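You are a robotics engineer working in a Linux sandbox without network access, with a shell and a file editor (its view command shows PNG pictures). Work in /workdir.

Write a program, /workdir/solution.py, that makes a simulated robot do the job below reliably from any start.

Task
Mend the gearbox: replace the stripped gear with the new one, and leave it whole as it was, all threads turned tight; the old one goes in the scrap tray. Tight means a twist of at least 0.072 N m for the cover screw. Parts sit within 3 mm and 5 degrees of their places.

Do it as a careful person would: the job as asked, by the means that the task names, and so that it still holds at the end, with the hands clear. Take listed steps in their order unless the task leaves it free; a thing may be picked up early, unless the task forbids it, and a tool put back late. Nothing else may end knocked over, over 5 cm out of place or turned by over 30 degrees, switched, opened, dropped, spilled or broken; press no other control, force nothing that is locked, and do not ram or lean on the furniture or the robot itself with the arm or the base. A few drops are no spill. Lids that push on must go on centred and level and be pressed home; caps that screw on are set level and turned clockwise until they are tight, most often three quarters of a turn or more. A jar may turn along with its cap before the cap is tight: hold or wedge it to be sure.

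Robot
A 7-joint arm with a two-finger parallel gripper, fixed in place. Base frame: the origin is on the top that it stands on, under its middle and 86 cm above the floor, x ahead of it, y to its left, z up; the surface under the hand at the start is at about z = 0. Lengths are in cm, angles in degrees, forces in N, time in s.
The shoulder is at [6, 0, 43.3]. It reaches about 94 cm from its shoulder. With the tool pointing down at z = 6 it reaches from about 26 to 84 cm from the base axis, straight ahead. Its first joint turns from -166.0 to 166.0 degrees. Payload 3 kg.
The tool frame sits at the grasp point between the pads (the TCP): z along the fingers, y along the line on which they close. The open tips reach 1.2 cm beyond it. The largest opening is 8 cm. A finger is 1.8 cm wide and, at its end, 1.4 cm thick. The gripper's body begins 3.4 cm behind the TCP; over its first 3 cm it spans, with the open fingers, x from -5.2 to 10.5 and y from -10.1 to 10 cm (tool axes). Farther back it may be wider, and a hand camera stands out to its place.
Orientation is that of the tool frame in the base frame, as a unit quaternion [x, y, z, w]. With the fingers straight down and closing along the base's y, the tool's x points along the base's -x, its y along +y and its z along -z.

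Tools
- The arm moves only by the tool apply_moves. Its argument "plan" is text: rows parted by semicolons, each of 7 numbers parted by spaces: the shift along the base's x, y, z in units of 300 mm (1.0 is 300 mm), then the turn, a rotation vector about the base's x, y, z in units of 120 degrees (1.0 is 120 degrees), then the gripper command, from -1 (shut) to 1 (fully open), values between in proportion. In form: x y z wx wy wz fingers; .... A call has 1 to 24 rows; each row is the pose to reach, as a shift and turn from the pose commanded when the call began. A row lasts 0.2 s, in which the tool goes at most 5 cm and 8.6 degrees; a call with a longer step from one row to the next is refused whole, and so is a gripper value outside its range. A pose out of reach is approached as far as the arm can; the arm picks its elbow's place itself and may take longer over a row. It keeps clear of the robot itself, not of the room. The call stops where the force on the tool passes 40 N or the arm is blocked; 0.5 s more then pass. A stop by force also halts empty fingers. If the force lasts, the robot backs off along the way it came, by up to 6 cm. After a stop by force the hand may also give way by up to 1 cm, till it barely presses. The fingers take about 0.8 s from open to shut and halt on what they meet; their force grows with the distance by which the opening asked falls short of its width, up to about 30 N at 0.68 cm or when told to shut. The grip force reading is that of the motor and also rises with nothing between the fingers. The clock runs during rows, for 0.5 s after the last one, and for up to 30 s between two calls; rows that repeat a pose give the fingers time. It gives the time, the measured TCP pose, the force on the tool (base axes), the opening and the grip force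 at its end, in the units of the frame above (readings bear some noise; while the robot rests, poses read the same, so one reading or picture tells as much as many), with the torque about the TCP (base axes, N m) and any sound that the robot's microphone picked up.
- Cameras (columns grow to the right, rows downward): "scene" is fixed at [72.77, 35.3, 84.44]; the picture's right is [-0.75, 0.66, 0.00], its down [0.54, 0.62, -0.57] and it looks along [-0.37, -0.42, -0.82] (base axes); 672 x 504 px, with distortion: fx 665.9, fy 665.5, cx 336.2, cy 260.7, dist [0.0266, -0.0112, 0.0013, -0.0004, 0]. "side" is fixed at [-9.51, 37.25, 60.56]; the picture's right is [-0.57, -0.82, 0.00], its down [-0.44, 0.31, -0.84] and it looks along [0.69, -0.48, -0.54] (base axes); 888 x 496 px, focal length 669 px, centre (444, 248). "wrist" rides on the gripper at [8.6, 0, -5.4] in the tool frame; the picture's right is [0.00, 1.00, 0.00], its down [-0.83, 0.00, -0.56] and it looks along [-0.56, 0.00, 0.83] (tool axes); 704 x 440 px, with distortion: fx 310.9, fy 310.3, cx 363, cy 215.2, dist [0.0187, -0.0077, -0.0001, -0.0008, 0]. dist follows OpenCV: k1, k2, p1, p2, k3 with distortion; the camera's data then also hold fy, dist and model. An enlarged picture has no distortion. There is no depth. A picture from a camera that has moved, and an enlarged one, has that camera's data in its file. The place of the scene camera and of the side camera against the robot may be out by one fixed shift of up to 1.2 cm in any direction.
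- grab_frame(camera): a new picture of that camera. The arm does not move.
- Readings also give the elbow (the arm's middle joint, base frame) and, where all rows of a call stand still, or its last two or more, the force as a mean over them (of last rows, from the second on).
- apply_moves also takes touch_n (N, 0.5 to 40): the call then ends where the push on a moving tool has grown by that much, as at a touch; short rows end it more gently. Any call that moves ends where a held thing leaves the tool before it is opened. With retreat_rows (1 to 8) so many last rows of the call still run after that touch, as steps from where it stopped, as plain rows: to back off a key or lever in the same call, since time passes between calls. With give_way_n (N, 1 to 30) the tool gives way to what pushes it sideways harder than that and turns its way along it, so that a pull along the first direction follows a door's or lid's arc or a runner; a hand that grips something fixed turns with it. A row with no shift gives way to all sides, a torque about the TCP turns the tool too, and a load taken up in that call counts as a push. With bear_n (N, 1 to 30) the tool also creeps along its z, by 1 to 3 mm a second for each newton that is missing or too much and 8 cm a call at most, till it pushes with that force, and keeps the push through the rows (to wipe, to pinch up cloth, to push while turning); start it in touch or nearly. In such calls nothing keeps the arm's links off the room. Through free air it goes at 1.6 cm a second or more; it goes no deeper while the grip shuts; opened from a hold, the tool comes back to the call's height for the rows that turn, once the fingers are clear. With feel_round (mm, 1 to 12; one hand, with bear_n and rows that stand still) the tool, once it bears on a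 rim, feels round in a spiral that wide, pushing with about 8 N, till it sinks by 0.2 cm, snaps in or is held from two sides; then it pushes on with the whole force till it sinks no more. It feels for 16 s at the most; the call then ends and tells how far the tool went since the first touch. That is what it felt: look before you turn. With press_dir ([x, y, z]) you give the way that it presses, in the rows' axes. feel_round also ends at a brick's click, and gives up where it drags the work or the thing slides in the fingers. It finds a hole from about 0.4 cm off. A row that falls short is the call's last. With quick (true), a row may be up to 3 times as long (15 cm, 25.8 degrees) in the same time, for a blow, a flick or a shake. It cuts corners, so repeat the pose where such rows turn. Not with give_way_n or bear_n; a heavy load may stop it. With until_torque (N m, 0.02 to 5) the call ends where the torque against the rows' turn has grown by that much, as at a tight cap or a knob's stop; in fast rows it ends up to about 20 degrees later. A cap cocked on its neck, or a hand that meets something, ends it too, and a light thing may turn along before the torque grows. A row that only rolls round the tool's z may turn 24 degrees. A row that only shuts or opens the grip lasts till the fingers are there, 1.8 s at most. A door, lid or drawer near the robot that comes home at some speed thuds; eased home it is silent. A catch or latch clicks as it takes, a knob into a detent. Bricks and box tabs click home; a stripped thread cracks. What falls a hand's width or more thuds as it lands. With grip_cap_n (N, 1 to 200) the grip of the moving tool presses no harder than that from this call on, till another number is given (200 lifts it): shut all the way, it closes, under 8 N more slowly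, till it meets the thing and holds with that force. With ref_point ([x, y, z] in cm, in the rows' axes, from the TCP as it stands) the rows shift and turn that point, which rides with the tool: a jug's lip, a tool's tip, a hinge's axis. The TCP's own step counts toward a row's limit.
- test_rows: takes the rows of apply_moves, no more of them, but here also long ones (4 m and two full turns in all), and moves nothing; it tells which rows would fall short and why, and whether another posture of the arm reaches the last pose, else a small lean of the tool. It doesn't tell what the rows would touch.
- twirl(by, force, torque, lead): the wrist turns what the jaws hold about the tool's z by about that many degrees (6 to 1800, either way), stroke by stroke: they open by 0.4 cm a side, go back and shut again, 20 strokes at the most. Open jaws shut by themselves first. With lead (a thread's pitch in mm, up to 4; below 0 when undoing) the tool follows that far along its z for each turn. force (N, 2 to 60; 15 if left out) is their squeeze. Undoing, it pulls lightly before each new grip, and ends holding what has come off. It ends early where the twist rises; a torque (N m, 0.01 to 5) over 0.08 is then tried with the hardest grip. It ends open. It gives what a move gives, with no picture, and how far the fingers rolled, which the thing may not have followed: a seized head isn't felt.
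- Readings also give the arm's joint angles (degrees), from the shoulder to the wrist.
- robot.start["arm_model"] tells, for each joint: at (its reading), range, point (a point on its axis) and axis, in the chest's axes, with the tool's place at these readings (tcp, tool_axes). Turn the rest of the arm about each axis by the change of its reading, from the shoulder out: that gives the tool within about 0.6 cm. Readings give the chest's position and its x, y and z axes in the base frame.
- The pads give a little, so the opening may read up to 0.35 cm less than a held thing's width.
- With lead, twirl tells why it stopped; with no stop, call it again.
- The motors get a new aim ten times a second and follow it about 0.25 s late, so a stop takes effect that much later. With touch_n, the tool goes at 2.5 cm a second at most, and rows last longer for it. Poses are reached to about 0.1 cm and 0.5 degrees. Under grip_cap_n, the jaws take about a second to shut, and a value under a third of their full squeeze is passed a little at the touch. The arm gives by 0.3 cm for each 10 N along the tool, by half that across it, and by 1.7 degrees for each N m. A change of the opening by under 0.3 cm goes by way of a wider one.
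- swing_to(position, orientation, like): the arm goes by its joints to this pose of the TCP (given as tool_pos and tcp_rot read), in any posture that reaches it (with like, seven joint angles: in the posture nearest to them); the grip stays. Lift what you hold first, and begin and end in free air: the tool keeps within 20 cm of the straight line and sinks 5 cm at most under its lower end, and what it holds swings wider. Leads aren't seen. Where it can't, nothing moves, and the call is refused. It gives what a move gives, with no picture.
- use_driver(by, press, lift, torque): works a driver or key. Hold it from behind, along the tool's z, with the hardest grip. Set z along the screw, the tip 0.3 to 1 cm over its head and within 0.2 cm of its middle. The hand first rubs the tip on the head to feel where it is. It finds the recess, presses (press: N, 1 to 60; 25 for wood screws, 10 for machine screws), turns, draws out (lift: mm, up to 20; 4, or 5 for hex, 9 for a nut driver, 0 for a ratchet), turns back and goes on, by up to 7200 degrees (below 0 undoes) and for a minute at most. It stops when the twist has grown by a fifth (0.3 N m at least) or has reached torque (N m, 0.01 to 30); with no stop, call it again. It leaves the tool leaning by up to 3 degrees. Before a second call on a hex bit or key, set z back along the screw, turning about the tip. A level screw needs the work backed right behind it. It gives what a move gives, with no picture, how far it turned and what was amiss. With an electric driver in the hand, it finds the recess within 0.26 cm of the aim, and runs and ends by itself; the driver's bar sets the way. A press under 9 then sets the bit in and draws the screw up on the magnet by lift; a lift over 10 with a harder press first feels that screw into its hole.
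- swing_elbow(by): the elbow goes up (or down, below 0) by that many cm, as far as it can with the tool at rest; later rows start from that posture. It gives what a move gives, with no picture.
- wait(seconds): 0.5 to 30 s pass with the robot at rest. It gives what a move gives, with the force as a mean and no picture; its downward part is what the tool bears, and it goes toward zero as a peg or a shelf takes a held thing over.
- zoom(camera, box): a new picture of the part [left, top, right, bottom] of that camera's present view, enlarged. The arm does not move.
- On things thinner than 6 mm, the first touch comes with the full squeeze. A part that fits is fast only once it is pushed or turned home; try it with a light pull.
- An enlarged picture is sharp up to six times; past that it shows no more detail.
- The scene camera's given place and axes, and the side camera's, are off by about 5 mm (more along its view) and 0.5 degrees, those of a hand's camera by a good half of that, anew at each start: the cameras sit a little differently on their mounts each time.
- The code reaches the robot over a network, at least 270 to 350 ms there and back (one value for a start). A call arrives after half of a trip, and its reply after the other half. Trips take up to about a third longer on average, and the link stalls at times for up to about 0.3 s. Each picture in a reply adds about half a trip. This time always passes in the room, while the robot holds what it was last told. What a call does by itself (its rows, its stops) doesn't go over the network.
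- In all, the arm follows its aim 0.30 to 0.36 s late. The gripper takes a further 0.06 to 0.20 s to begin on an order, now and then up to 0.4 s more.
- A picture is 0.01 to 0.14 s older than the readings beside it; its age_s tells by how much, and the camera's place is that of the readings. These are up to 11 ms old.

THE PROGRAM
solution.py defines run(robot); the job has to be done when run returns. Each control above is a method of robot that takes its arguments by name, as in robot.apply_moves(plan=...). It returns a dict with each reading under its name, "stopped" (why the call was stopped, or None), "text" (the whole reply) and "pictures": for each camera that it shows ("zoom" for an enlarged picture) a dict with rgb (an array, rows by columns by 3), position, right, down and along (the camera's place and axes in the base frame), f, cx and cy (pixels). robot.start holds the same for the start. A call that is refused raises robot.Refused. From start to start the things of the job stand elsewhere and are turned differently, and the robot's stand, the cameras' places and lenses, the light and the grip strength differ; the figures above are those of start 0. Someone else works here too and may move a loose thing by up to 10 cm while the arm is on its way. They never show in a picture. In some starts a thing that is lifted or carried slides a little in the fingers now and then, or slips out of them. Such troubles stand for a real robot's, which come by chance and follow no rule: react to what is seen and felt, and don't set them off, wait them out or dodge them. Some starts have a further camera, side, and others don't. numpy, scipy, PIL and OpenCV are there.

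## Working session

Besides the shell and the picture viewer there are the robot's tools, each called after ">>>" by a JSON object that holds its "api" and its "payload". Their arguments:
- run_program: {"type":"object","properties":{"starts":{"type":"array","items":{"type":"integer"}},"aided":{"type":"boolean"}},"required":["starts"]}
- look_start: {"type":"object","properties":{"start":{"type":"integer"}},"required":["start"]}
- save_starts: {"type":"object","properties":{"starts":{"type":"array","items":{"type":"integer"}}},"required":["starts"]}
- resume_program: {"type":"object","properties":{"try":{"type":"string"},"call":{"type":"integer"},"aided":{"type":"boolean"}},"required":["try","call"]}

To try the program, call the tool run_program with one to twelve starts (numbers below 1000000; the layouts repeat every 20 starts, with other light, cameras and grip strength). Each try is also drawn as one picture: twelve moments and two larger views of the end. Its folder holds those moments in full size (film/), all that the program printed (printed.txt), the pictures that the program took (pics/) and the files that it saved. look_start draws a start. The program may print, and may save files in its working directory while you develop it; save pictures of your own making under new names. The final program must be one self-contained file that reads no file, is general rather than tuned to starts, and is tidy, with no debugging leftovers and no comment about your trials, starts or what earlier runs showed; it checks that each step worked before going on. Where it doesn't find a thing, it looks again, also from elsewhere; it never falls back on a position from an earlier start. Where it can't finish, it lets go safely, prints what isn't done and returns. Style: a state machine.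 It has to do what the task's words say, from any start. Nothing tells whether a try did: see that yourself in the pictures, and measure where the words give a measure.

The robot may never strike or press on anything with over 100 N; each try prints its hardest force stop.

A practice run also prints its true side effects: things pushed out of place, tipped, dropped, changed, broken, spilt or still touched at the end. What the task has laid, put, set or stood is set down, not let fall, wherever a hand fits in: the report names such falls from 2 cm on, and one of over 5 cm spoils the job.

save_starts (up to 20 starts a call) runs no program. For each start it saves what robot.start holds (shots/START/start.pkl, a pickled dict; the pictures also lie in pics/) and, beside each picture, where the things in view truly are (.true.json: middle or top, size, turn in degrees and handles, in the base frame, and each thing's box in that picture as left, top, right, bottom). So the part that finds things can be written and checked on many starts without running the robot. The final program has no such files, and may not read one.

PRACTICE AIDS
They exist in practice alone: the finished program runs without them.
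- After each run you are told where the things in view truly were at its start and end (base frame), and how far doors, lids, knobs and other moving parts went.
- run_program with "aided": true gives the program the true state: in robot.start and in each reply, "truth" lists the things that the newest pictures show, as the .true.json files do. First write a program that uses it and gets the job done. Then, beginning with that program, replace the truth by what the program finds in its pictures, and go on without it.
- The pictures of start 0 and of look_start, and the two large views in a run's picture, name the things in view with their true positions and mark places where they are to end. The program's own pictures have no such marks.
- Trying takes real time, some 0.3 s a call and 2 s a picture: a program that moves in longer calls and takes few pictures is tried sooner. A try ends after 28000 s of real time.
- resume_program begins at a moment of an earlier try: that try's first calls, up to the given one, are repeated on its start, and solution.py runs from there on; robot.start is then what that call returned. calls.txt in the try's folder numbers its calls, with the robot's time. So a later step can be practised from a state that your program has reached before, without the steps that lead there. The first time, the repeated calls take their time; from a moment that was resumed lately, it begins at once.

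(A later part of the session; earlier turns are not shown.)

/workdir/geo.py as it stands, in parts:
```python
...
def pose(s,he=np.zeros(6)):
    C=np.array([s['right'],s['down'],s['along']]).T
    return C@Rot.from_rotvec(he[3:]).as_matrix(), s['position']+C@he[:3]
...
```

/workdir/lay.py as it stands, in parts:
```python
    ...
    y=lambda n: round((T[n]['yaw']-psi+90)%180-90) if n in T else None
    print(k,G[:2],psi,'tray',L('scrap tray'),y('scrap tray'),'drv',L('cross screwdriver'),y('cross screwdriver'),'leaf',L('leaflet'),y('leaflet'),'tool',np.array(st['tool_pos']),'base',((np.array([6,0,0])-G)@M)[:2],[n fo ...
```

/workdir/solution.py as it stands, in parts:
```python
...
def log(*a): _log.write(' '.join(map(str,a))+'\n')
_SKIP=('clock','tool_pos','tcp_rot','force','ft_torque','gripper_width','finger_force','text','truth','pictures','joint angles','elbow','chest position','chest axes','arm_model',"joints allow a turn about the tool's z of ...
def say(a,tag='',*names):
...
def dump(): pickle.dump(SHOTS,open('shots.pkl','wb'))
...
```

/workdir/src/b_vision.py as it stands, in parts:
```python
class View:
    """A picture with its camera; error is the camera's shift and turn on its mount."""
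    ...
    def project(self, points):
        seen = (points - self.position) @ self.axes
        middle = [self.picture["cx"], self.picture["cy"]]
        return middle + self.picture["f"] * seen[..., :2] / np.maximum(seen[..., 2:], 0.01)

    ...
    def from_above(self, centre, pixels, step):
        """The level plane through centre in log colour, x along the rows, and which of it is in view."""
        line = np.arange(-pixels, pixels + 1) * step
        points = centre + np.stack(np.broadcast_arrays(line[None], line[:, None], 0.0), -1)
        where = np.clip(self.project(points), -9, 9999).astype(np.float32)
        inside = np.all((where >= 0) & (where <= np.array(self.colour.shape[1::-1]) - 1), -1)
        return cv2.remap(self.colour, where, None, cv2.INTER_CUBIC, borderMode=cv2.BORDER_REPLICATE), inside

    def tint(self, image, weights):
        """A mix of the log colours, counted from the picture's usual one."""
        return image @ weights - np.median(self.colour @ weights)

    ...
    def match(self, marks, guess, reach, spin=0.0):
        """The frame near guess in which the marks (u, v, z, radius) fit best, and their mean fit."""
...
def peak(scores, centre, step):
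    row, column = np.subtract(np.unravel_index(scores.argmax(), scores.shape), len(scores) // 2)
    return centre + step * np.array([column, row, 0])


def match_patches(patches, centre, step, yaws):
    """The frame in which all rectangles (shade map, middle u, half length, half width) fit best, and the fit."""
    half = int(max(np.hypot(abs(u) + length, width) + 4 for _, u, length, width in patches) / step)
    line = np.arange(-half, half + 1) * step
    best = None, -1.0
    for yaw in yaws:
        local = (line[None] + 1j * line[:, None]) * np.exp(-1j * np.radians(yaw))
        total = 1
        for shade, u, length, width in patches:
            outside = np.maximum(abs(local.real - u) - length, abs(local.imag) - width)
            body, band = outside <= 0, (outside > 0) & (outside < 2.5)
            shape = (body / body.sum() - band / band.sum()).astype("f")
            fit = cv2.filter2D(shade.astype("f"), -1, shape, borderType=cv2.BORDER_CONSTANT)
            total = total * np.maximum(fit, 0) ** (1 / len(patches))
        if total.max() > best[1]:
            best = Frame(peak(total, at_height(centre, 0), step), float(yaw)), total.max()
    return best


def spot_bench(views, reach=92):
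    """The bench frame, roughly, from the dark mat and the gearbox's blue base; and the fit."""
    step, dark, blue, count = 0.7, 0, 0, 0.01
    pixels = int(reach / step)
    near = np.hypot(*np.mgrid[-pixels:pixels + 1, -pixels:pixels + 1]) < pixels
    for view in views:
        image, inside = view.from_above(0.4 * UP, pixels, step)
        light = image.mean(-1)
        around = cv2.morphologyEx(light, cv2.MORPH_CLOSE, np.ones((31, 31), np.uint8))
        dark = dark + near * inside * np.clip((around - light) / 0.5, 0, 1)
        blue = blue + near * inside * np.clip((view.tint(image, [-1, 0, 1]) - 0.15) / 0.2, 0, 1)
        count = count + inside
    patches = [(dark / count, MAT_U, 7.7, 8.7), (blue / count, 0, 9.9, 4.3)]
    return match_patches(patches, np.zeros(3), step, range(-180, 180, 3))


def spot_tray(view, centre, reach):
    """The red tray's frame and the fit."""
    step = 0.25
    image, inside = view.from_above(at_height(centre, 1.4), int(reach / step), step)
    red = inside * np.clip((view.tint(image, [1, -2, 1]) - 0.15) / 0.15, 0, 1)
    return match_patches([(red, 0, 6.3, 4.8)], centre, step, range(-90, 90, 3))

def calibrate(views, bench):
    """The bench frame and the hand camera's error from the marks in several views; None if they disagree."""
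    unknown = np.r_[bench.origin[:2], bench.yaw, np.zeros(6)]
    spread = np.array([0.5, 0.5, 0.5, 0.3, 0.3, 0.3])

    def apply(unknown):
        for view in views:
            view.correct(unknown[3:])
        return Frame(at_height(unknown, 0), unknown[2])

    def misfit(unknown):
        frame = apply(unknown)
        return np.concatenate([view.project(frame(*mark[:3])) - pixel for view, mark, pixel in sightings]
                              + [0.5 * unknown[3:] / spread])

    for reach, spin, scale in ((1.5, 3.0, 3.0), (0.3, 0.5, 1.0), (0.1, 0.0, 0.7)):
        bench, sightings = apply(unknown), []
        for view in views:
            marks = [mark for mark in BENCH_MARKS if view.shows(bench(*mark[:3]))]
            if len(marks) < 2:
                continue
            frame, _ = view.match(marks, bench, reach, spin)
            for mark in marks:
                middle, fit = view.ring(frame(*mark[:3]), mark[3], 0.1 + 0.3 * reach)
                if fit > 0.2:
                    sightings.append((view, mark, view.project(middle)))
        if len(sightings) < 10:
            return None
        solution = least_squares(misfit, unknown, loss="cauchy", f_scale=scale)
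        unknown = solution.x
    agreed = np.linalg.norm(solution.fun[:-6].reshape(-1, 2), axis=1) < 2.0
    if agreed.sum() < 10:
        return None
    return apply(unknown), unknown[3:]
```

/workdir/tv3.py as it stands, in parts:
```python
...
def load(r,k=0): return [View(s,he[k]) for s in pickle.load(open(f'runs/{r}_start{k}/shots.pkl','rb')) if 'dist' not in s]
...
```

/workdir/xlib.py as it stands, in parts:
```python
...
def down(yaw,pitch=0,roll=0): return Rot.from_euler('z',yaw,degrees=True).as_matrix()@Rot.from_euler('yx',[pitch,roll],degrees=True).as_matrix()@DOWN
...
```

```bash
cd /workdir && cat > src/a_head.py <<'E'
"""Mends the gearbox: the stripped gear goes to the scrap tray and the new one takes its place.

Lengths are in cm, angles in degrees, forces in N and torques in N m. The bench frame has its
origin on the table under the gearbox's middle pin, u towards the parts mat and v to the left.
"""
from dataclasses import dataclass
from functools import partial

import cv2
import numpy as np
from scipy.optimize import least_squares
from scipy.spatial.transform import Rotation

UP = np.array([0.0, 0.0, 1.0])

# The robot.
FINGERS_DOWN = np.diag([-1.0, 1.0, -1.0])
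TIPS = 1.22                 # the finger tips' reach beyond the TCP
HAND = np.array([(x, y, 0) for x in np.linspace(-5.2, 10.5, 12) for y in np.linspace(-10.1, 10.1, 13)
                 if x < 3.6 or abs(y) < 5.1])
WRIST_MIDDLE = -45.0        # the middle of joint 7's range
WRIST_SHARE = 0.85          # the part of a roll that joint 7 takes
ELBOW_LEAN = 25.0
TRAVEL = 14.5               # the TCP's height at which a held part clears the gearbox

# The bench. A mark is a level circle: u, v, z and radius.
MAT_U = 22.6
BUSH_U = -3.12
FAR_SCREW_U, NEAR_SCREW_U = 7.3, -7.3
COVER_TOP = 8.6
HEAD_TOP = 9.0              # of a screw that is home
GEAR_PEG = (19.0, 4.5, 0.4)
COVER_REST = (19.5, -5.4, 1.8)
PARKING_SPOTS = ((13.0, 12.0, 0.0), (6.0, 14.0, 0.0), (13.0, 15.5, 0.0))
TRAY_FLOOR = 0.4
TRAY_ROOM = (5.4, 3.9)      # half its inner length and width
BENCH_MARKS = ([(u, v, 0.69, 0.37) for u in (-9.02, 9.2) for v in (-3.51, 3.51)]
               + [(MAT_U + u, v, 0.53, 0.29) for u in (-6.9, 6.9) for v in (-7.9, 7.9)]
               + [(MAT_U + u, -0.8, 1.85, 0.28) for u in (-2, 2)] + [(BUSH_U, 0, 9.8, 1.08)])
TIGHT = 0.08                # the twist asked for, with a margin


class Trouble(Exception):
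    """A step did not go as planned."""


def turn(degrees):
    return Rotation.from_rotvec(UP * degrees, degrees=True).as_matrix()


def wrap(degrees, period=360.0):
    return (degrees + period / 2) % period - period / 2


def heading(vector):
    return np.degrees(np.arctan2(vector[1], vector[0]))


def at_height(point, z):
    return np.array([point[0], point[1], z], float)


def gap(first, second):
    """The distance between two points, seen from above."""
    return np.hypot(first[0] - second[0], first[1] - second[1])


def require(condition, complaint):
    if not condition:
        raise Trouble(complaint)


@dataclass
class Frame:
    """A level frame: a place and a yaw."""
    origin: np.ndarray
    yaw: float

    def __call__(self, u, v, z=0.0):
        return self.origin + turn(self.yaw) @ [u, v, z]

    def local(self, points):
        return (points - self.origin) @ turn(self.yaw)

    def shifted(self, u, v, z):
        return Frame(self(u, v, z), self.yaw)


E
python3 - <<'E'
s=open('/workdir/src/b_vision.py').read()
a=s.index('def match_patches'); b=s.index('def calibrate')
s=s[:a]+'''def match_patches(patches, centre, step, yaws):
    """The frame in which all rectangles (shade map, u, v, half length, half width) fit best, and the fit."""
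    half = int(max(np.hypot(abs(u) + length, abs(v) + width) + 4 for _, u, v, length, width in patches) / step)
    line = np.arange(-half, half + 1) * step
    best = None, -1.0
    for yaw in yaws:
        local = (line[None] + 1j * line[:, None]) * np.exp(-1j * np.radians(yaw))
        total = 1
        for shade, u, v, length, width in patches:
            outside = np.maximum(abs(local.real - u) - length, abs(local.imag - v) - width)
            body, band = outside <= 0, (outside > 0) & (outside < 2.5)
            shape = (body / body.sum() - band / band.sum()).astype("f")
            fit = cv2.filter2D(shade.astype("f"), -1, shape, borderType=cv2.BORDER_CONSTANT)
            total = total * np.maximum(fit, 0) ** (1 / len(patches))
        if total.max() > best[1]:
            best = Frame(peak(total, at_height(centre, 0), step), float(yaw)), total.max()
    return best


def spot_bench(views):
    """The bench frame, roughly, from the dark mat, the blue base, the white and the brass gear; and the fit."""
    step, pixels, shades, count = 0.7, 130, 0, 1
    for view in views:
        (low, inside), (middle, _), (high, _) = (view.from_above(z * UP, pixels, step) for z in (0.4, 1.8, 8.0))
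        dark = cv2.morphologyEx(low.mean(-1), cv2.MORPH_BLACKHAT, np.ones((31, 31), np.uint8)) / 0.5
        blue = (view.tint(low, [-1, 0, 1]) - 0.15) / 0.2
        white = cv2.morphologyEx(middle.mean(-1), cv2.MORPH_TOPHAT, np.ones((9, 9), np.uint8)) / 0.7
        gold = (view.tint(high, [0.5, 0.5, -1]) - 0.15) / 0.3
        shades = shades + inside * np.clip([dark, blue, white, gold], 0, 1)
        count = count + inside
    boxes = (MAT_U, 0, 7.7, 8.7), (0, 0, 9.9, 4.3), (*GEAR_PEG[:2], 1.8, 1.8), (BUSH_U, 0, 2, 2)
    patches = [(shade / count, *box) for shade, box in zip(shades, boxes)]
    return match_patches(patches, np.zeros(3), step, range(-180, 180, 3))


def spot_tray(view, centre, reach):
    """The red tray's frame and the fit."""
    step = 0.25
    image, inside = view.from_above(at_height(centre, 1.4), int(reach / step), step)
    red = inside * np.clip((view.tint(image, [1, -2, 1]) - 0.15) / 0.15, 0, 1)
    return match_patches([(red, 0, 0, 6.3, 4.8)], centre, step, range(-90, 90, 3))


'''+s[b:]
s=s.replace('"""The bench frame and the hand camera\'s error from the marks in several views; None if they disagree."""','"""The bench frame and the hand camera\'s error, from the bench\'s marks in several views."""')
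s=s.replace("((1.5, 3.0, 3.0), (0.3","((2.5, 6.0, 3.0), (0.3")
s=s.replace("0.1 + 0.3 * reach)","min(0.5, 0.1 + 0.3 * reach))")
s=s.replace('''        if len(sightings) < 10:
            return None
''','''        require(len(sightings) >= 8, "too few of the bench's marks were seen")
''').replace('''    if agreed.sum() < 10:
        return None
''','''    require(agreed.sum() >= 8, "the views of the bench disagree")
''')
open('/workdir/src/b_vision.py','w').write(s.rstrip()+'\n\n\n')
E
cat > src/c_arm.py <<'E'
class Arm:
    """Moves of the upright tool, given as absolute positions and yaws."""

    def __init__(self, robot):
        self.robot = robot
        self.model = robot.start["arm_model"]
        self.reading = robot.start
        self.opening = self.width
        self.yaw = 0.0
        self.take_measured_aim()

    @property
    def position(self):
        return np.array(self.reading["tool_pos"], float)

    @property
    def height(self):
        return self.reading["tool_pos"][2]

    @property
    def axes(self):
        return Rotation.from_quat(self.reading["tcp_rot"]).as_matrix()

    @property
    def width(self):
        return self.reading["gripper_width"]

    def take_measured_aim(self):
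        self.aim, self.aim_axes = self.position, self.axes
        self.yaw += wrap(heading(-self.axes[:, 0]) - self.yaw)

    def plan(self, rows):
        """Rows of (position, yaw, opening) as the robot takes them."""
        lines = []
        for position, yaw, opening in rows:
            spin = Rotation.from_matrix(turn(yaw) @ FINGERS_DOWN @ self.aim_axes.T).as_rotvec(degrees=True)
            if abs(spin[2] - (yaw - self.yaw)) > 180:
                spin *= 1 - 360 / np.linalg.norm(spin)
            numbers = [*(position - self.aim) / 30, *spin / 120, np.clip(opening / 4 - 1, -1, 1)]
            lines.append(" ".join(f"{number:.5f}" for number in numbers))
        return ";".join(lines)

    def follow(self, rows, **options):
        """Runs the rows; gives why they stopped, or an empty text."""
        self.reading = self.robot.apply_moves(plan=self.plan(rows), **options)
        short = any(key.startswith("out of reach") for key in self.reading)
        stopped = self.reading["stopped"] or ("out of reach" if short else "")
        goal, yaw, self.opening = rows[-1]
        if "as was asked" in stopped:
            way = (goal - self.aim) / np.linalg.norm(goal - self.aim)
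            self.aim = self.aim + way * (way @ (self.position - self.aim))
        elif stopped or "bear_n" in options:
            self.yaw = (self.yaw + yaw) / 2
            self.take_measured_aim()
        else:
            self.aim, self.yaw, self.aim_axes = np.array(goal, float), yaw, turn(yaw) @ FINGERS_DOWN
        return stopped

    def reaches(self, *poses):
        """Whether the tool can go through these poses (position, yaw)."""
        reply = self.robot.test_rows(plan=self.plan([(*pose, self.opening) for pose in poses]))
        return "would fall short" not in reply

    def line(self, goal, yaw, step):
        count = int(max(1, np.ceil(np.linalg.norm(goal - self.aim) / step), np.ceil(abs(yaw - self.yaw) / 7.5)))
        return [(self.aim + (goal - self.aim) * part, self.yaw + (yaw - self.yaw) * part, self.opening)
                for part in np.arange(1, count + 1) / count]

    def move(self, goal, yaw=None, step=3.0):
        """Goes straight through free air."""
        rows = self.line(goal, self.yaw if yaw is None else yaw, step)
        rows.append(rows[-1])
        for first in range(0, len(rows), 24):
            stopped = self.follow(rows[first:first + 24])
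            require(not stopped, f"a move was stopped ({stopped})")
        if np.linalg.norm(self.reading["force"]) < 2.0:
            self.aim += 0.3 * (self.position - self.aim)

    def move_to_height(self, z):
        self.move(at_height(self.aim, z), step=2.0)

    def settle(self, goal, across=0.05, upright=1.0):
        """Goes to the goal and corrects till the measured position is this close to it."""
        error = np.zeros(3)
        for _ in range(5):
            self.move(goal + 0.4 * error)
            error = goal - self.position
            if gap(goal, self.position) <= across and abs(error[2]) <= upright:
                return

    def press_to(self, z, force, step=0.15):
        """Goes straight up or down to z; gives whether it met something before."""
        rows = self.line(at_height(self.aim, z), self.yaw, max(step, abs(z - self.aim[2]) / 23))
        stopped = self.follow(rows, touch_n=force)
        require(not stopped or "force on the tool" in stopped, f"a careful move was stopped ({stopped})")
        return bool(stopped)

    def feel_in(self):
        """Bears lightly on what is below and feels round for the way in."""
        self.follow([(self.aim, self.yaw, self.opening)] * 3, bear_n=4, feel_round=3)

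    def roll(self, by, climb=0.0, **options):
        """Turns about the tool's own axis; gives why it stopped, or an empty text."""
        count = int(max(1, np.ceil(abs(by) / 22)))
        return self.follow([(self.aim + UP * climb * part, self.yaw + by * part, self.opening)
                            for part in np.arange(1, count + 1) / count], **options)

    def turn_to(self, yaw):
        while abs(yaw - self.yaw) > 1:
            stopped = self.roll(np.clip(yaw - self.yaw, -260, 260))
            require(not stopped, f"a turn of the hand was stopped ({stopped})")

    def yaw_for_wrist(self, angle):
        """The yaw at which joint 7 has about this angle."""
        return self.yaw + (self.reading["joint angles"][6] - angle) / WRIST_SHARE

    def easy_yaw(self, yaw):
        """The same direction, by the turn that keeps joint 7 nearest to its middle."""
        middle = self.yaw_for_wrist(WRIST_MIDDLE)
        return middle + wrap(yaw - middle)

    def jaws(self, opening):
        self.follow([(self.aim, self.yaw, opening)] * 2)

    def chain(self, angles):
        """The tool's position and axes and the joints' places at these joint angles."""
        axes, origin, joints = np.eye(3), np.array(self.reading["chest position"], float), []
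        for angle, at, point, axis in zip(angles, self.model["at"], self.model["point"], self.model["axis"]):
            joints.append(origin + axes @ point)
            step = Rotation.from_rotvec((angle - at) * np.array(axis), degrees=True).as_matrix()
            origin = origin + axes @ (point - step @ point)
            axes = axes @ step
        return origin + axes @ self.model["tcp"], axes @ np.array(self.model["tool_axes"]).T, joints

    def elbow_lean(self, angles):
        joints = self.chain(angles)[2]
        reach, elbow = joints[5] - joints[0], joints[3] - joints[0]
        left = np.cross(UP, reach)
        over = np.cross(reach, left)
        return np.degrees(np.arctan2(elbow @ left / np.linalg.norm(left), elbow @ over / np.linalg.norm(over)))

    def take_posture(self, position, yaw):
        """Swings to a pose with the elbow leaning to the left, clear of the singular postures."""
        axes = turn(yaw) @ FINGERS_DOWN

        def misfit(angles):
            at, at_axes, _ = self.chain(angles)
            return np.r_[at - position, 30 * Rotation.from_matrix(at_axes @ axes.T).as_rotvec(),
                         0.1 * (self.elbow_lean(angles) - ELBOW_LEAN)]

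        guess = [heading(position - self.reading["chest position"]) + 50, 30, -40, 130, 50, 30, WRIST_MIDDLE]
        angles = least_squares(misfit, guess, bounds=np.array(self.model["range"]).T).x
        self.reading = self.robot.swing_to(position=position.tolist(), like=angles.tolist(),
                                           orientation=Rotation.from_matrix(axes).as_quat().tolist())
        self.take_measured_aim()


class HandCamera:
    """Enlarged pictures from the camera on the hand."""

    def __init__(self, robot, arm):
        self.robot, self.arm = robot, arm
        self.view = View(robot.start["pictures"]["wrist"])
        self.mount = (self.view.position - arm.position) @ arm.axes, arm.axes.T @ self.view.axes
        self.error = np.zeros(6)

    def look(self, point, span):
        """A view of about this width round the point."""
        view, arm = self.view, self.arm
        view.position, view.axes = arm.position + arm.axes @ self.mount[0], arm.axes @ self.mount[1]
        size = np.array(view.colour.shape[1::-1])
        depth = max(1.0, (point - view.position) @ view.axes[:, 2])
        half = size / 2 * np.clip(view.picture["f"] * span / depth / size[0], 1 / 6, 1)
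        middle = np.clip(view.project(point), half, size - half)
        box = [int(edge) for edge in (*(middle - half), *(middle + half))]
        return View(self.robot.zoom(camera="wrist", box=box)["pictures"]["zoom"], self.error)


E
```

```text
(no output)
```

```bash
cd /workdir && cat > src/d_job.py <<'E'
@dataclass
class Part:
    """A thing that is carried by its upright stem; heights count from its foot."""
    name: str
    marks: tuple
    shoulder: float         # the face on which the finger tips come to rest
    stem: float             # the width of what the fingers hold
    seat: tuple             # its place in the gearbox
    entry: float            # how far above its seat it meets its pin
    hand_turn: float = 0.0  # the hand's yaw against the part's
    place: Frame = None     # where it was last known to stand
    loose: bool = False     # whether it may have left that place

    def touch_height(self, place):
        return place.origin[2] + self.shoulder + TIPS


GEAR_MARKS = ((0, 0, 1.39, 2.2), (0, 0, 2.22, 0.2))
BRASS_MARKS = ((0, 0, 2.15, 2.5), (0, 0, 5.6, 0.5))
COVER_MARKS = ((0, 0, 1.8, 1.1), (0, 0, 1.8, 0.5),
               (NEAR_SCREW_U - BUSH_U, 0, 1.0, 0.33), (FAR_SCREW_U - BUSH_U, 0, 1.0, 0.33))


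class Job:
    """The steps of the repair. Each raises Trouble unless it has worked."""

    def __init__(self, robot):
        self.robot = robot
        self.arm = Arm(robot)
        self.camera = HandCamera(robot, self.arm)
        self.views = {name: View(picture) for name, picture in robot.start["pictures"].items()}
        self.cover = Part("cover", COVER_MARKS, 0.6, 2.15, (BUSH_U, 0, 8.0), 3.2, hand_turn=-90)
        self.brass = Part("brass gear", BRASS_MARKS, 2.2, 0.97, (BUSH_U, 0, 5.6), 1.8)
        self.old = Part("stripped gear", GEAR_MARKS, 1.39, 0.92, (0, 0, 5.6), 2.8)
        self.new = Part("new gear", GEAR_MARKS, 1.39, 0.92, (0, 0, 5.6), 2.8)
        self.bench = self.tray = self.held = None
        self.undone = {FAR_SCREW_U: 0, NEAR_SCREW_U: 0}
        self.vantages = iter(((0, 0, 0), (-12, 15, 60), (-12, -15, -60), (12, 0, 0)))
        self.parking_spots = list(PARKING_SPOTS)

    # Finding things

    def survey(self):
        arm = self.arm
        rough, fit = spot_bench(self.views.values())
        require(fit > 0.12, "the gearbox was not seen")
        arm.move_to_height(max(arm.height, 34))
        arm.move(rough(10, 0, 32), arm.easy_yaw(rough.yaw))
        arm.take_posture(rough(10, 0, 24), rough.yaw)
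        views = []
        for hand, hand_turn, target in (((0, 0, 17), -80, (0, 0, 5)), ((0, 0, 17), 80, (0, 0, 5)),
                                        ((19, 0, 13), 0, (22, 0, 1))):
            self.hover(rough(*hand), rough.yaw + hand_turn, hand[2])
            views.append(self.camera.look(rough(*target), 28))
        self.bench, self.camera.error = calibrate(views, rough)
        for part in (self.cover, self.brass, self.old):
            part.place = self.bench.shifted(*part.seat)
        self.new.place, self.new.loose = self.bench.shifted(*GEAR_PEG), True

    def look_around(self):
        """Takes new pictures with the hand at another place over the middle of the scene camera's view."""
        arm, scene = self.arm, self.views["scene"]
        middle = scene.position - scene.axes[:, 2] * scene.position[2] / scene.axes[2, 2]
        outward = Frame(middle * 45 / np.linalg.norm(middle), heading(middle))
        u, v, hand_turn = next(self.vantages)
        arm.move_to_height(max(arm.height, 34))
        arm.move(outward(u, v, 36), arm.easy_yaw(outward.yaw + hand_turn))
        self.take_views()

    def take_views(self):
        self.views = {name: View(self.robot.grab_frame(camera=name)["pictures"][name]) for name in self.views}

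    def find(self, part):
        """Checks that the part is where it was left, and else looks for it round about."""
        view = self.camera.look(part.place(0, 0, part.shoulder), 26 if part is self.cover else 10)
        seen, fit = view.match(part.marks, part.place, 1.0, 5.0)
        log('find', part.name, fit, part.place.local(seen.origin), seen.yaw - part.place.yaw)
        require(fit > 0.35, f"the {part.name} was not found")
        if gap(seen.origin, part.place.origin) > 0.15 or abs(seen.yaw - part.place.yaw) > 1.5:
            part.place = seen

    def find_tray(self):
        """Looks at the tray from above it, or from as near to that as the arm can be."""
        for attempt in range(4):
            if self.tray is None:
                if attempt:
                    self.take_views()
                found = [spot_tray(view, self.bench.origin, 42) for view in self.views.values()]
                self.tray = max(found, key=lambda pair: pair[1])[0]
                log('rough tray', found)
            shoulder = np.array(self.arm.model["point"][1]) + self.arm.reading["chest position"]
            outward = Frame(at_height(shoulder, 0), heading(self.tray.origin - shoulder))
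            self.hover(outward(max(26, gap(self.tray.origin, shoulder)), 0), self.bench.yaw - 90)
            seen, fit = spot_tray(self.camera.look(self.tray.origin, 99), self.tray.origin, 22)
            log('tray', seen, fit)
            near = gap(seen.origin, self.tray.origin) < 4
            self.tray = seen if fit > 0.45 else None
            if self.tray and near:
                return
        raise Trouble("the scrap tray was not found")

    # Carrying parts

    def hover(self, point, yaw, z=TRAVEL):
        arm = self.arm
        if arm.aim[2] < z - 0.3:
            arm.move_to_height(z)
        arm.move(at_height(point, z), arm.easy_yaw(yaw))

    def holds(self, part):
        return abs(self.arm.width - part.stem) < 0.3

    def come_down(self, point, z):
        """Lowers the hand to this height over the point, stopping at anything that is in the way."""
        require(not self.arm.press_to(z, 5, 0.5), "something is in the way")
        self.arm.settle(at_height(point, z), 0.04)

    def touch_shoulder(self, part):
        """Rests the open finger tips on the part; checks that it stands at its height."""
        expected = part.touch_height(part.place)
        touched = self.arm.press_to(expected - 0.5, 3)
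        require(touched and abs(self.arm.height - expected) < 0.14, f"the {part.name} is not at its height")

    def pick(self, part):
        if self.held is part:
            return
        arm = self.arm
        self.hover(part.place.origin, part.place.yaw + part.hand_turn)
        arm.jaws(part.stem + 1.3)
        if part.loose:
            self.find(part)
            self.hover(part.place.origin, part.place.yaw + part.hand_turn)
        part.loose = True
        self.come_down(part.place.origin, part.touch_height(part.place) + 1.5)
        self.touch_shoulder(part)
        arm.move_to_height(arm.aim[2] + 0.1)
        arm.jaws(0)
        require(self.holds(part), f"the fingers missed the {part.name}")
        gripped_at = arm.aim[2]
        if arm.press_to(gripped_at + part.entry + 0.5, 15, 0.2):
            arm.press_to(gripped_at, 5)
            raise Trouble(f"the {part.name} is stuck")
        self.held = part
        require(self.holds(part), f"the {part.name} slipped from the fingers")

    def release(self, place):
        part, self.held = self.held, None
        part.place = place
        self.arm.jaws(part.stem + 1.3)

    def set_down(self, place):
        """Lowers the held part till it stands at the place below, and lets go."""
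        arm, part = self.arm, self.held
        expected = part.touch_height(place) + 0.1
        if not arm.press_to(expected + 1.2, 4, 0.5):
            arm.settle(at_height(place.origin, expected + 1.2), 0.1)
            require(arm.press_to(expected - 0.8, 4), f"nothing bears the {part.name}")
        require(self.holds(part), f"the {part.name} slipped from the fingers")
        require(arm.height < expected + 1.0, f"something is in the way of the {part.name}")
        self.release(place)
        arm.move_to_height(arm.aim[2] + part.entry + 1.5)

    def rest_cover(self):
        place = self.bench.shifted(*COVER_REST)
        self.hover(place.origin, place.yaw + self.cover.hand_turn)
        self.set_down(place)

    def park(self):
        """Stands the held part on a free spot of the table; a spot that fails goes to the end of the list."""
        self.parking_spots.append(self.parking_spots.pop(0))
        place = self.bench.shifted(*self.parking_spots[-1])
        self.hover(place.origin, place.yaw + self.held.hand_turn)
        self.set_down(place)

    def clearance(self, point, yaw):
        """The hand's distance from the gearbox, and from the nearest of gearbox, leaflet and robot."""
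        hand = point + HAND @ (turn(yaw) @ FINGERS_DOWN).T
        u, v, _ = self.bench.local(hand).T
        gearbox = np.hypot(np.maximum(abs(u) - FAR_SCREW_U, 0), v).min() - 1.0
        return gearbox, min(gearbox, v.min() + 15, np.hypot(hand[:, 0], hand[:, 1]).min() - 17)

    def free_pose(self, points, z):
        """The point and yaw at which the hand can come down to z with the most room."""
        arm = self.arm
        yaws = [arm.yaw_for_wrist(angle) for angle in range(-180, 91, 10)]
        poses = [(self.clearance(point, yaw), point, yaw) for point in points for yaw in yaws]
        for (gearbox, room), point, yaw in sorted(poses, key=lambda pose: -pose[0][1]):
            if gearbox > 0.7 and arm.reaches((arm.aim, yaw), (at_height(point, 11), yaw), (at_height(point, z), yaw)):
                log('pose', self.bench.local(point), yaw, gearbox, room)
                return point, yaw
        raise Trouble("the hand has no room to come down")

    def scrap(self):
        arm, part = self.arm, self.old
        self.find_tray()
        spots = [self.tray(u, v, TRAY_FLOOR) for u in (0, -2.2, 2.2) for v in (0, -0.7, 0.7)]
        spot, yaw = self.free_pose(spots, TRAY_FLOOR + part.shoulder + TIPS - 0.8)
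        above = arm.aim
        arm.turn_to(yaw)
        arm.move(at_height(spot, 11))
        self.set_down(Frame(spot, yaw))
        arm.move_to_height(11)
        arm.move(above)
        self.find_tray()
        self.find(part)
        u, v, _ = self.tray.local(part.place.origin)
        require(abs(u) < TRAY_ROOM[0] and abs(v) < TRAY_ROOM[1], "the stripped gear is not in the tray")

    def fit(self, part):
        """Slides the held part home on its pin, lets go and feels that it is down."""
        arm, place = self.arm, self.bench.shifted(*part.seat)
        home = part.touch_height(place) + 0.1
        self.hover(place.origin, place.yaw + part.hand_turn)
        if not arm.press_to(home + part.entry + 0.7, 4, 0.5):
            arm.settle(at_height(place.origin, home + part.entry + 0.7), 0.03)
        for wiggle in (0, 1.5, -3, 4.5, -6):
            if wiggle:
                arm.move(at_height(place.origin, arm.height + 0.2), arm.yaw + wiggle)
            arm.press_to(home - 0.4, 3, 0.1)
            if arm.height > home + 0.06:
                arm.feel_in()
            require(self.holds(part), f"the {part.name} slipped from the fingers")
            if arm.height < home + 0.12:
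                break
        require(arm.height < home + 1.0, f"the {part.name} does not go onto its pin")
        self.release(place)
        arm.move_to_height(arm.aim[2] + 0.4)
        self.touch_shoulder(part)
        arm.move_to_height(TRAVEL)

    # Screws

    def go_to_screw(self, u):
        arm = self.arm
        if arm.elbow_lean(arm.reading["joint angles"]) > ELBOW_LEAN + 20:
            self.hover(self.bench(10, 0), self.bench.yaw)
            arm.move_to_height(24)
            arm.take_posture(arm.aim, self.bench.yaw)
            arm.move_to_height(TRAVEL)
        self.hover(self.bench(u, 0), self.bench.yaw, TRAVEL - 1)
        arm.jaws(1.7)
        self.come_down(self.bench(u, 0), COVER_TOP + TIPS + 0.6)

    def grip_screw(self, u, wrist_angle, tips_over_cover):
        """Winds the open hand back over the screw and takes its head."""
        arm, low = self.arm, self.bench(u, 0, COVER_TOP + TIPS)
        arm.jaws(1.7)
        arm.move(low + 0.6 * UP)
        arm.turn_to(arm.yaw_for_wrist(wrist_angle))
        arm.settle(low + 0.4 * UP, 0.1)
        arm.settle(low + tips_over_cover * UP, 0.2, 0.07)
        arm.jaws(0)
        require(0.6 < arm.width < 1.0, "the fingers missed the screw's head")

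    def undo_screw(self, u):
        """Turns the screw out of its thread and leaves it standing in the cover."""
        arm = self.arm
        self.go_to_screw(u)
        for _ in range(16):
            self.grip_screw(u, 50, 0.1 if self.undone[u] < 600 else 0.2)
            before = arm.yaw
            arm.roll(220, climb=0.05)
            self.undone[u] += arm.yaw - before
            gripped_at = arm.aim[2]
            if self.undone[u] > 1900 and not arm.press_to(gripped_at + 0.45, 5, 0.1) and arm.width > 0.6:
                arm.press_to(gripped_at - 0.2, 3, 0.1)
                arm.jaws(1.7)
                arm.move_to_height(TRAVEL - 1)
                return
        raise Trouble("a screw does not come out")

    def touch_head(self, u):
        """Rests the shut finger tips on the screw's head; gives how far it stands proud."""
        arm, top = self.arm, self.bench(u, 0, HEAD_TOP + TIPS)
        arm.jaws(1.7)
        arm.move(top + UP)
        arm.turn_to(arm.yaw_for_wrist(-120))
        arm.jaws(0)
        arm.settle(top + 0.8 * UP)
        require(arm.press_to(top[2] - 0.3, 3, 0.1), "the screw's head was not felt")
        return arm.height - top[2]

    def tighten_screw(self, u):
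        arm = self.arm
        self.go_to_screw(u)
        for stroke in range(16):
            self.grip_screw(u, -140, 0.2)
            resists = arm.roll(-220, climb=-0.06, until_torque=0.06)
            if (resists or stroke > 10) and self.touch_head(u) < 0.07:
                break
        else:
            raise Trouble("a screw does not go home")
        probe(self, u, 'seated')
        self.grip_screw(u, -140, 0.12)
        log('GRIPCHECK', arm.height, arm.reading['finger_force'], arm.roll(-132, until_torque=TIGHT)[:70], arm.height)
        probe(self, u, 'gripcheck')
        self.grip_screw(u, -140, 0.12)
        arm.roll(-66)
        probe(self, u, 'plain')
        self.touch_head(u)
        arm.follow([(arm.aim, arm.yaw, 0)] * 8, bear_n=30)
        log('TOPCHECK', arm.roll(-66, bear_n=30, until_torque=TIGHT)[:70], arm.height)
        probe(self, u, 'topcheck')
        arm.roll(-66, bear_n=30)
        arm.move_to_height(TRAVEL - 1)
        arm.jaws(1.7)
        probe(self, u, 'top')

    # Getting clear

    def recover(self):
        """Lets go of all but a part that is still carried, and rises."""
        arm = self.arm
        if self.held and not self.holds(self.held):
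            self.held = None
        if not self.held:
            arm.jaws(max(arm.opening, arm.width + 1.0))
        if arm.height < TRAVEL - 1.5:
            arm.move_to_height(TRAVEL - 1)

    def withdraw(self):
        if self.held:
            self.park()
        if self.bench:
            self.hover(self.bench(10, 0), self.bench.yaw)
            self.arm.move_to_height(28)
        self.arm.jaws(8)


E
cat > src/e_run.py <<'E'
def states(job):
    """Each state's action, the state that follows it, and the one that follows trouble in it."""
    return {
        "find the gearbox": (job.survey, "undo the far screw", "look around"),
        "look around": (job.look_around, "find the gearbox", "look around"),
        "undo the far screw": (partial(job.undo_screw, FAR_SCREW_U), "undo the near screw", "undo the far screw"),
        "undo the near screw": (partial(job.undo_screw, NEAR_SCREW_U), "lift the cover", "undo the near screw"),
        "lift the cover": (partial(job.pick, job.cover), "lay the cover aside", "lift the cover"),
        "lay the cover aside": (job.rest_cover, "lift the brass gear", "lift the cover"),
        "lift the brass gear": (partial(job.pick, job.brass), "park the brass gear", "lift the brass gear"),
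        "park the brass gear": (job.park, "lift the stripped gear", "lift the brass gear"),
        "lift the stripped gear": (partial(job.pick, job.old), "scrap the stripped gear", "lift the stripped gear"),
        "scrap the stripped gear": (job.scrap, "fetch the new gear", "lift the stripped gear"),
        "fetch the new gear": (partial(job.pick, job.new), "fit the new gear", "fetch the new gear"),
        "fit the new gear": (partial(job.fit, job.new), "fetch the brass gear", "fetch the new gear"),
        "fetch the brass gear": (partial(job.pick, job.brass), "fit the brass gear", "fetch the brass gear"),
        "fit the brass gear": (partial(job.fit, job.brass), "fetch the cover", "fetch the brass gear"),
        "fetch the cover": (partial(job.pick, job.cover), "fit the cover", "fetch the cover"),
        "fit the cover": (partial(job.fit, job.cover), "tighten the far screw", "fetch the cover"),
        "tighten the far screw": (partial(job.tighten_screw, FAR_SCREW_U), "tighten the near screw",
                                  "tighten the far screw"),
        "tighten the near screw": (partial(job.tighten_screw, NEAR_SCREW_U), "done", "tighten the near screw"),
    }


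def attempt(robot, action):
    """Runs the action; prints why if it fails, and gives whether it worked."""
    try:
        action()
    except (Trouble, robot.Refused) as trouble:
        print(f"Trouble: {trouble}.")
        return False
    return True


def run(robot):
    job = Job(robot)
    table = states(job)
    troubles = dict.fromkeys(table, 0)
    state = "find the gearbox"
    while state != "done" and troubles[state] < 4:
        action, after_success, after_trouble = table[state]
        if attempt(robot, action):
            state = after_success
        else:
            troubles[state] += 1
            attempt(robot, job.recover)
            state = after_trouble
    attempt(robot, job.withdraw)
    if state == "done":
        print("The gearbox is mended.")
    else:
        steps = list(table)
        print("Not done:", ", ".join(steps[steps.index(state):]) + ".")
E
cat > src/z_dev.py <<'E'


# ---------------- development harness ----------------
import pickle, os, time
np.set_printoptions(precision=2, suppress=True, linewidth=200)
_log = open('log.txt', 'w', buffering=1)
def log(*a): _log.write(' '.join(f'{x:.2f}' if isinstance(x, (float, np.floating)) else str(x) for x in a) + '\n')
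_print = print
def print(*a): log('!!', *a); _print(*a)
_SKIP = ('clock','tool_pos','tcp_rot','force','ft_torque','gripper_width','finger_force','text','truth','pictures','joint angles','elbow','chest position','chest axes','arm_model',"joints allow a turn about the tool's z of",'stops so far','mean force')
class Spy:
    def __init__(s, robot): s.r = robot; s.start = robot.start; s.Refused = robot.Refused; s.n = RESUME[1] if RESUME else 0; s.job = None; s.truth = None
    def __getattr__(s, name):
        def call(**kw):
            l = getattr(s.r, name)(**kw); s.n += 1
            opt = {k: v for k, v in kw.items() if k not in ('plan', 'like', 'position', 'orientation', 'box')}
            if 'tool_pos' in l and name not in ('zoom', 'grab_frame'):
                p = np.array(l['tool_pos']); b = s.job and s.job.bench
                yaw = heading(-Rotation.from_quat(l['tcp_rot']).as_matrix()[:, 0]) - (b.yaw if b else 0)
                log(f'  {s.n} {l["clock"]}', name[:5], opt or '', b.local(p) if b else p, f'y{wrap(yaw):.0f} j7 {l["joint angles"][6]:.0f} el{s.job.arm.elbow_lean(l["joint angles"]):.0f}', 'F', l['force'], 'T', l['ft_torque'][2], 'w', l['gripper_width'], l['finger_force'], (l['stopped'] or '').split('; the comm')[0][-110:], {k: v for k, v in l.items() if not k.startswith('stopped') and k not in _SKIP} or '')
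            elif name != 'test_rows': log(f'  {s.n}', name, opt)
            if l.get('truth'):
                s.truth = l['truth']; b = s.job and s.job.bench
                if b: log('     truth', '; '.join(f'{t["name"][:14]} {b.local(np.array(t["centre"]))} y{wrap(t["yaw"]-b.yaw-180):.0f} t{t["tilt"]}' for t in l['truth'] if 'centre' in t and any(n in t['name'] for n in ('gear', 'cover', 'scrap'))))
            return l
        return call
def probe(job, u, tag):
    if 'truth' in job.robot.start:
        job.robot.r.zoom(camera='wrist', box=[300, 280, 440, 368]) if False else None
        job.camera.look(job.bench(u, 0, 9), 4)
        log('PROBE', tag, [round(wrap(180 + job.bench.yaw - t['yaw'])) for t in job.robot.truth if t['name'] == 'cover screw' and gap(t['centre'], job.bench(u, 0)) < 2])
_states, _run = states, run
_KEEP = lambda job: {k: v for k, v in job.__dict__.items() if k not in ('robot', 'arm', 'camera', 'vantages')}
def states(job):
    job.robot.job = job; table = _states(job)
    def wrapped(name, action):
        def go():
            log('==', name, 'call', job.robot.n)
            plain = lambda f: f and (f.origin, f.yaw)
            pickle.dump(dict(state=name, bench=plain(job.bench), tray=plain(job.tray), error=job.camera.error, held=job.held and job.held.name, undone=job.undone,
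                             parts={p.name: (plain(p.place), p.loose) for p in (job.cover, job.brass, job.old, job.new)}, opening=job.arm.opening), open(f'state_{job.robot.n}.pkl', 'wb'))
            action()
            if name == 'find the gearbox': log('bench', job.bench, job.camera.error)
        return go
    table = {k: (wrapped(k, a), b, c) for k, (a, b, c) in table.items()}
    if RESUME:
        d = pickle.load(open(f'/workdir/runs/{RESUME[0]}/state_{RESUME[1]}.pkl', 'rb')); F = lambda t: t and Frame(*t)
        job.arm.reading = job.robot.now; job.arm.take_measured_aim(); job.arm.opening = d['opening']
        job.bench, job.tray, job.camera.error, job.undone = F(d['bench']), F(d['tray']), d['error'], d['undone']
        for p in (job.cover, job.brass, job.old, job.new):
            p.place, p.loose = F(d['parts'][p.name][0]), d['parts'][p.name][1]
            if d['held'] == p.name: job.held = p
        table['find the gearbox'] = (lambda: None, d['state'], d['state'])
    if STOP: table = {k: (a, 'done' if k == STOP else b, c) for k, (a, b, c) in table.items()}
    return table
def run(robot):
    spy = Spy(robot)
    if RESUME:
        spy.now = robot.start; spy.start = pickle.load(open(f'/workdir/runs/{RESUME[0]}/start.pkl', 'rb'))
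        if 'truth' not in robot.start: spy.start.pop('truth', None)
    pickle.dump(spy.start, open('start.pkl', 'wb'))
    _run(spy)
E
cat > mk.sh <<'E'
#!/bin/bash
# mk.sh [RESUME tuple] [STOP state]  -> dev solution.py
cd /workdir; cat src/[a-e]_*.py > solution.py; echo -e "\nRESUME=${1:-None}\nSTOP=${2:-None}" >> solution.py; cat src/z_dev.py >> solution.py; python3 -m py_compile solution.py
E
chmod +x mk.sh; ./mk.sh
python3 - <<'E'
import pickle,numpy as np
st=pickle.load(open('/workdir/shots/0/start.pkl','rb')); print(st['arm_model']['point'],st['chest position']); print(st['pictures']['wrist'].keys())
E
```

```text
[[6.0, 0.0, 0.0], [6.0, 0.0, 0.0], [-3.38, -2.45, 30.08], [3.61, -6.43, 31.93], [35.6, -17.92, 12.25], [35.6, -17.92, 12.25], [44.06, -20.32, 1.55]] [0.0, -0.0, 43.31]
dict_keys(['position', 'right', 'down', 'along', 'f', 'cx', 'cy', 'fy', 'dist', 'model', 'age_s', 'rgb'])
```

>>> {"api": "run_program", "payload": {"starts": [0,7,8,14], "aided": true}}

```text
start 0: the program ran to its end; ended at 621 s after 300 calls; force stops 0; side effects: none; picture: runs/023_start0/film.png
truly, at the start (base frame, cm): black gear middle [53.7, -4.9, 6.4], turned 180.0 degrees; new gear middle [69.9, -0.4, 1.5], turned 180.0 degrees; brass output gear middle [47.8, -4.9, 8.4], turned 180.0 degrees; gearbox cover middle [50.9, -4.9, 8.9], turned 180.0 degrees; cover screw middle [58.2, -4.9, 8.2], turned -180.0 degrees; cover screw middle [43.6, -4.9, 8.2], turned -180.0 degrees; stripped gear middle [50.9, -4.9, 6.7], turned 180.0 degrees; scrap tray top [25.4, -10.6, 0.4], turned -172.0 degrees; leaflet middle [46.0, -32.2, 13.3], turned -171.0 degrees; scrap tray middle [25.4, -10.6, 1.3], turned -172.0 degrees; cross screwdriver middle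 [24.6, -0.7, 1.5], turned 175.0 degrees; black wall adapter middle [65.0, -55.3, 17.0], turned 180.0 degrees
truly, at the end (base frame, cm): black gear middle [53.7, -4.9, 6.4], turned 180.0 degrees; new gear middle [50.9, -4.9, 6.7], turned -175.0 degrees; brass output gear middle [60.2, 11.1, 2.5], turned -174.0 degrees; gearbox cover middle [73.6, -10.4, 2.7], turned -180.0 degrees; cover screw middle [80.9, -10.4, 2.0], turned -137.0 degrees; cover screw middle [66.2, -10.4, 2.0], turned -159.0 degrees; stripped gear middle [27.3, -10.4, 1.5], turned 100.0 degrees; scrap tray top [25.4, -10.6, 0.4], turned -172.0 degrees; leaflet middle [46.0, -32.2, 13.3], turned -171.0 degrees; cross screwdriver middle [24.6, -0.7, 1.5], turned 175.0 degrees
Trouble: the brass gear is not at its height.
Trouble: the brass gear was not found.
Trouble: the brass gear was not found.
Trouble: the brass gear was not found.
Not done: fetch the brass gear, fit the brass gear, fetch the cover, fit the cover, tighten the far screw, tighten the near screw.

start 7: the program ran to its end; ended at 1152 s after 580 calls; force stops 0; side effects: none; picture: runs/023_start7/film.png
truly, at the start (base frame, cm): black gear middle [4.9, 58.7, 6.4], turned -90.0 degrees; new gear middle [0.4, 74.9, 1.5], turned -90.0 degrees; brass output gear middle [4.9, 52.8, 8.4], turned -90.0 degrees; gearbox cover middle [4.9, 55.9, 8.9], turned -90.0 degrees; cover screw middle [4.9, 63.2, 8.2], turned -90.0 degrees; cover screw middle [4.9, 48.6, 8.2], turned -90.0 degrees; stripped gear middle [4.9, 55.9, 6.7], turned -90.0 degrees; scrap tray top [8.0, 32.1, 0.4], turned -90.0 degrees; scrap tray middle [8.0, 32.1, 1.3], turned -90.0 degrees; leaflet middle [28.7, 51.9, 13.3],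 turned -92.0 degrees; cross screwdriver middle [-6.9, 34.7, 1.5], turned -113.0 degrees
truly, at the end (base frame, cm): black gear middle [4.9, 58.7, 6.4], turned -90.0 degrees; new gear middle [4.9, 55.9, 6.7], turned -85.0 degrees; brass output gear middle [4.9, 52.8, 8.4], turned -84.0 degrees; gearbox cover middle [4.9, 55.9, 8.9], turned -90.0 degrees; cover screw middle [4.9, 63.2, 8.2], turned -91.0 degrees; cover screw middle [4.9, 48.6, 8.2], turned -78.0 degrees; stripped gear middle [8.4, 32.2, 1.5], turned -177.0 degrees; scrap tray top [8.0, 32.1, 0.4], turned -90.0 degrees; leaflet middle [28.7, 51.9, 13.3], turned -92.0 degrees; cross screwdriver middle [-6.9, 34.7, 1.5], turned -113.0 degrees; scrap tray middle [8.0, 32.1, 1.3], turned -90.0 degrees
The gearbox is mended.

start 8: the program ran to its end; ended at 1178 s after 597 calls; force stops 0; side effects: none; picture: runs/023_start8/film.png
truly, at the start (base frame, cm): black gear middle [38.7, -4.9, 6.4], turned 180.0 degrees; new gear middle [54.9, -0.4, 1.5], turned 180.0 degrees; brass output gear middle [32.8, -4.9, 8.4], turned 180.0 degrees; gearbox cover middle [35.9, -4.9, 8.9], turned 180.0 degrees; cover screw middle [43.2, -4.9, 8.2], turned 180.0 degrees; cover screw middle [28.6, -4.9, 8.2], turned 180.0 degrees; stripped gear middle [35.9, -4.9, 6.7], turned 180.0 degrees; scrap tray top [21.0, -13.0, 0.4], turned 103.0 degrees; leaflet middle [39.7, -34.7, 13.3], turned -171.0 degrees; black wall adapter middle [50.0, -55.3, 17.0], turned 180.0 degrees; scrap tray middle [21.0, -13.0, 1.3], turned 103.0 degrees; cross screwdriver middle [24.3, 4.6, 1.5], turned 160.0 degrees
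truly, at the end (base frame, cm): black gear middle [38.7, -4.9, 6.4], turned 180.0 degrees; new gear middle [35.9, -4.9, 6.7], turned -175.0 degrees; brass output gear middle [32.8, -4.9, 8.4], turned -174.0 degrees; gearbox cover middle [35.9, -4.9, 8.9], turned 180.0 degrees; cover screw middle [43.2, -4.9, 8.2], turned -170.0 degrees; cover screw middle [28.6, -4.9, 8.2], turned -169.0 degrees; stripped gear middle [20.6, -15.5, 1.5], turned 90.0 degrees; scrap tray top [21.0, -13.0, 0.4], turned 103.0 degrees; cross screwdriver middle [24.3, 4.6, 1.5], turned 160.0 degrees; leaflet middle [39.7, -34.7, 13.3], turned -171.0 degrees; scrap tray middle [21.0, -13.0, 1.3], turned 103.0 degrees
Trouble: the cover is stuck.
The gearbox is mended.

start 14: the program ran to its end; ended at 479 s after 225 calls; force stops 0; side effects: none; picture: runs/023_start14/film.png
truly, at the start (base frame, cm): black gear middle [58.7, -4.9, 6.4], turned 180.0 degrees; new gear middle [74.9, -0.4, 1.5], turned 180.0 degrees; brass output gear middle [52.8, -4.9, 8.4], turned 180.0 degrees; gearbox cover middle [55.9, -4.9, 8.9], turned 180.0 degrees; cover screw middle [63.2, -4.9, 8.2], turned 180.0 degrees; cover screw middle [48.6, -4.9, 8.2], turned 180.0 degrees; stripped gear middle [55.9, -4.9, 6.7], turned 180.0 degrees; scrap tray top [38.2, -4.9, 0.4], turned 87.0 degrees; leaflet middle [56.3, -25.8, 13.3], turned 179.0 degrees; scrap tray middle [38.2, -4.9, 1.3], turned 87.0 degrees; cross screwdriver middle [35.5, 7.4, 1.5], turned -176.0 degrees; black tool tray middle [11.6, -32.5, 3.0], turned 180.0 degrees; black wall adapter middle [70.0, -55.3, 17.0], turned 180.0 degrees
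truly, at the end (base frame, cm): black gear middle [58.7, -4.9, 6.4], turned 180.0 degrees; new gear middle [74.9, -0.4, 1.5], turned 180.0 degrees; brass output gear middle [61.6, 9.1, 2.8], turned 180.0 degrees; gearbox cover middle [78.6, -10.4, 2.7], turned -179.0 degrees; cover screw middle [86.0, -10.3, 2.0], turned -148.0 degrees; cover screw middle [71.4, -10.4, 2.0], turned -136.0 degrees; stripped gear middle [55.9, -4.9, 6.7], turned 180.0 degrees; scrap tray top [38.2, -4.9, 0.4], turned 87.0 degrees; cross screwdriver middle [35.5, 7.4, 1.5], turned -176.0 degrees; scrap tray middle [38.2, -4.9, 1.3], turned 87.0 degrees; leaflet middle [56.3, -25.8, 13.3], turned 179.0 degrees
Trouble: something is in the way of the brass gear.
Trouble: something is in the way of the brass gear.
Trouble: something is in the way of the brass gear.
Trouble: something is in the way of the brass gear.
Trouble: a careful move was stopped (stopped in row 14: the held thing left the tool; the commanded pose is now the measured one).
Not done: park the brass gear, lift the stripped gear, scrap the stripped gear, fetch the new gear, fit the new gear, fetch the brass gear, fit the brass gear, fetch the cover, fit the cover, tighten the far screw, tighten the near screw.
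```

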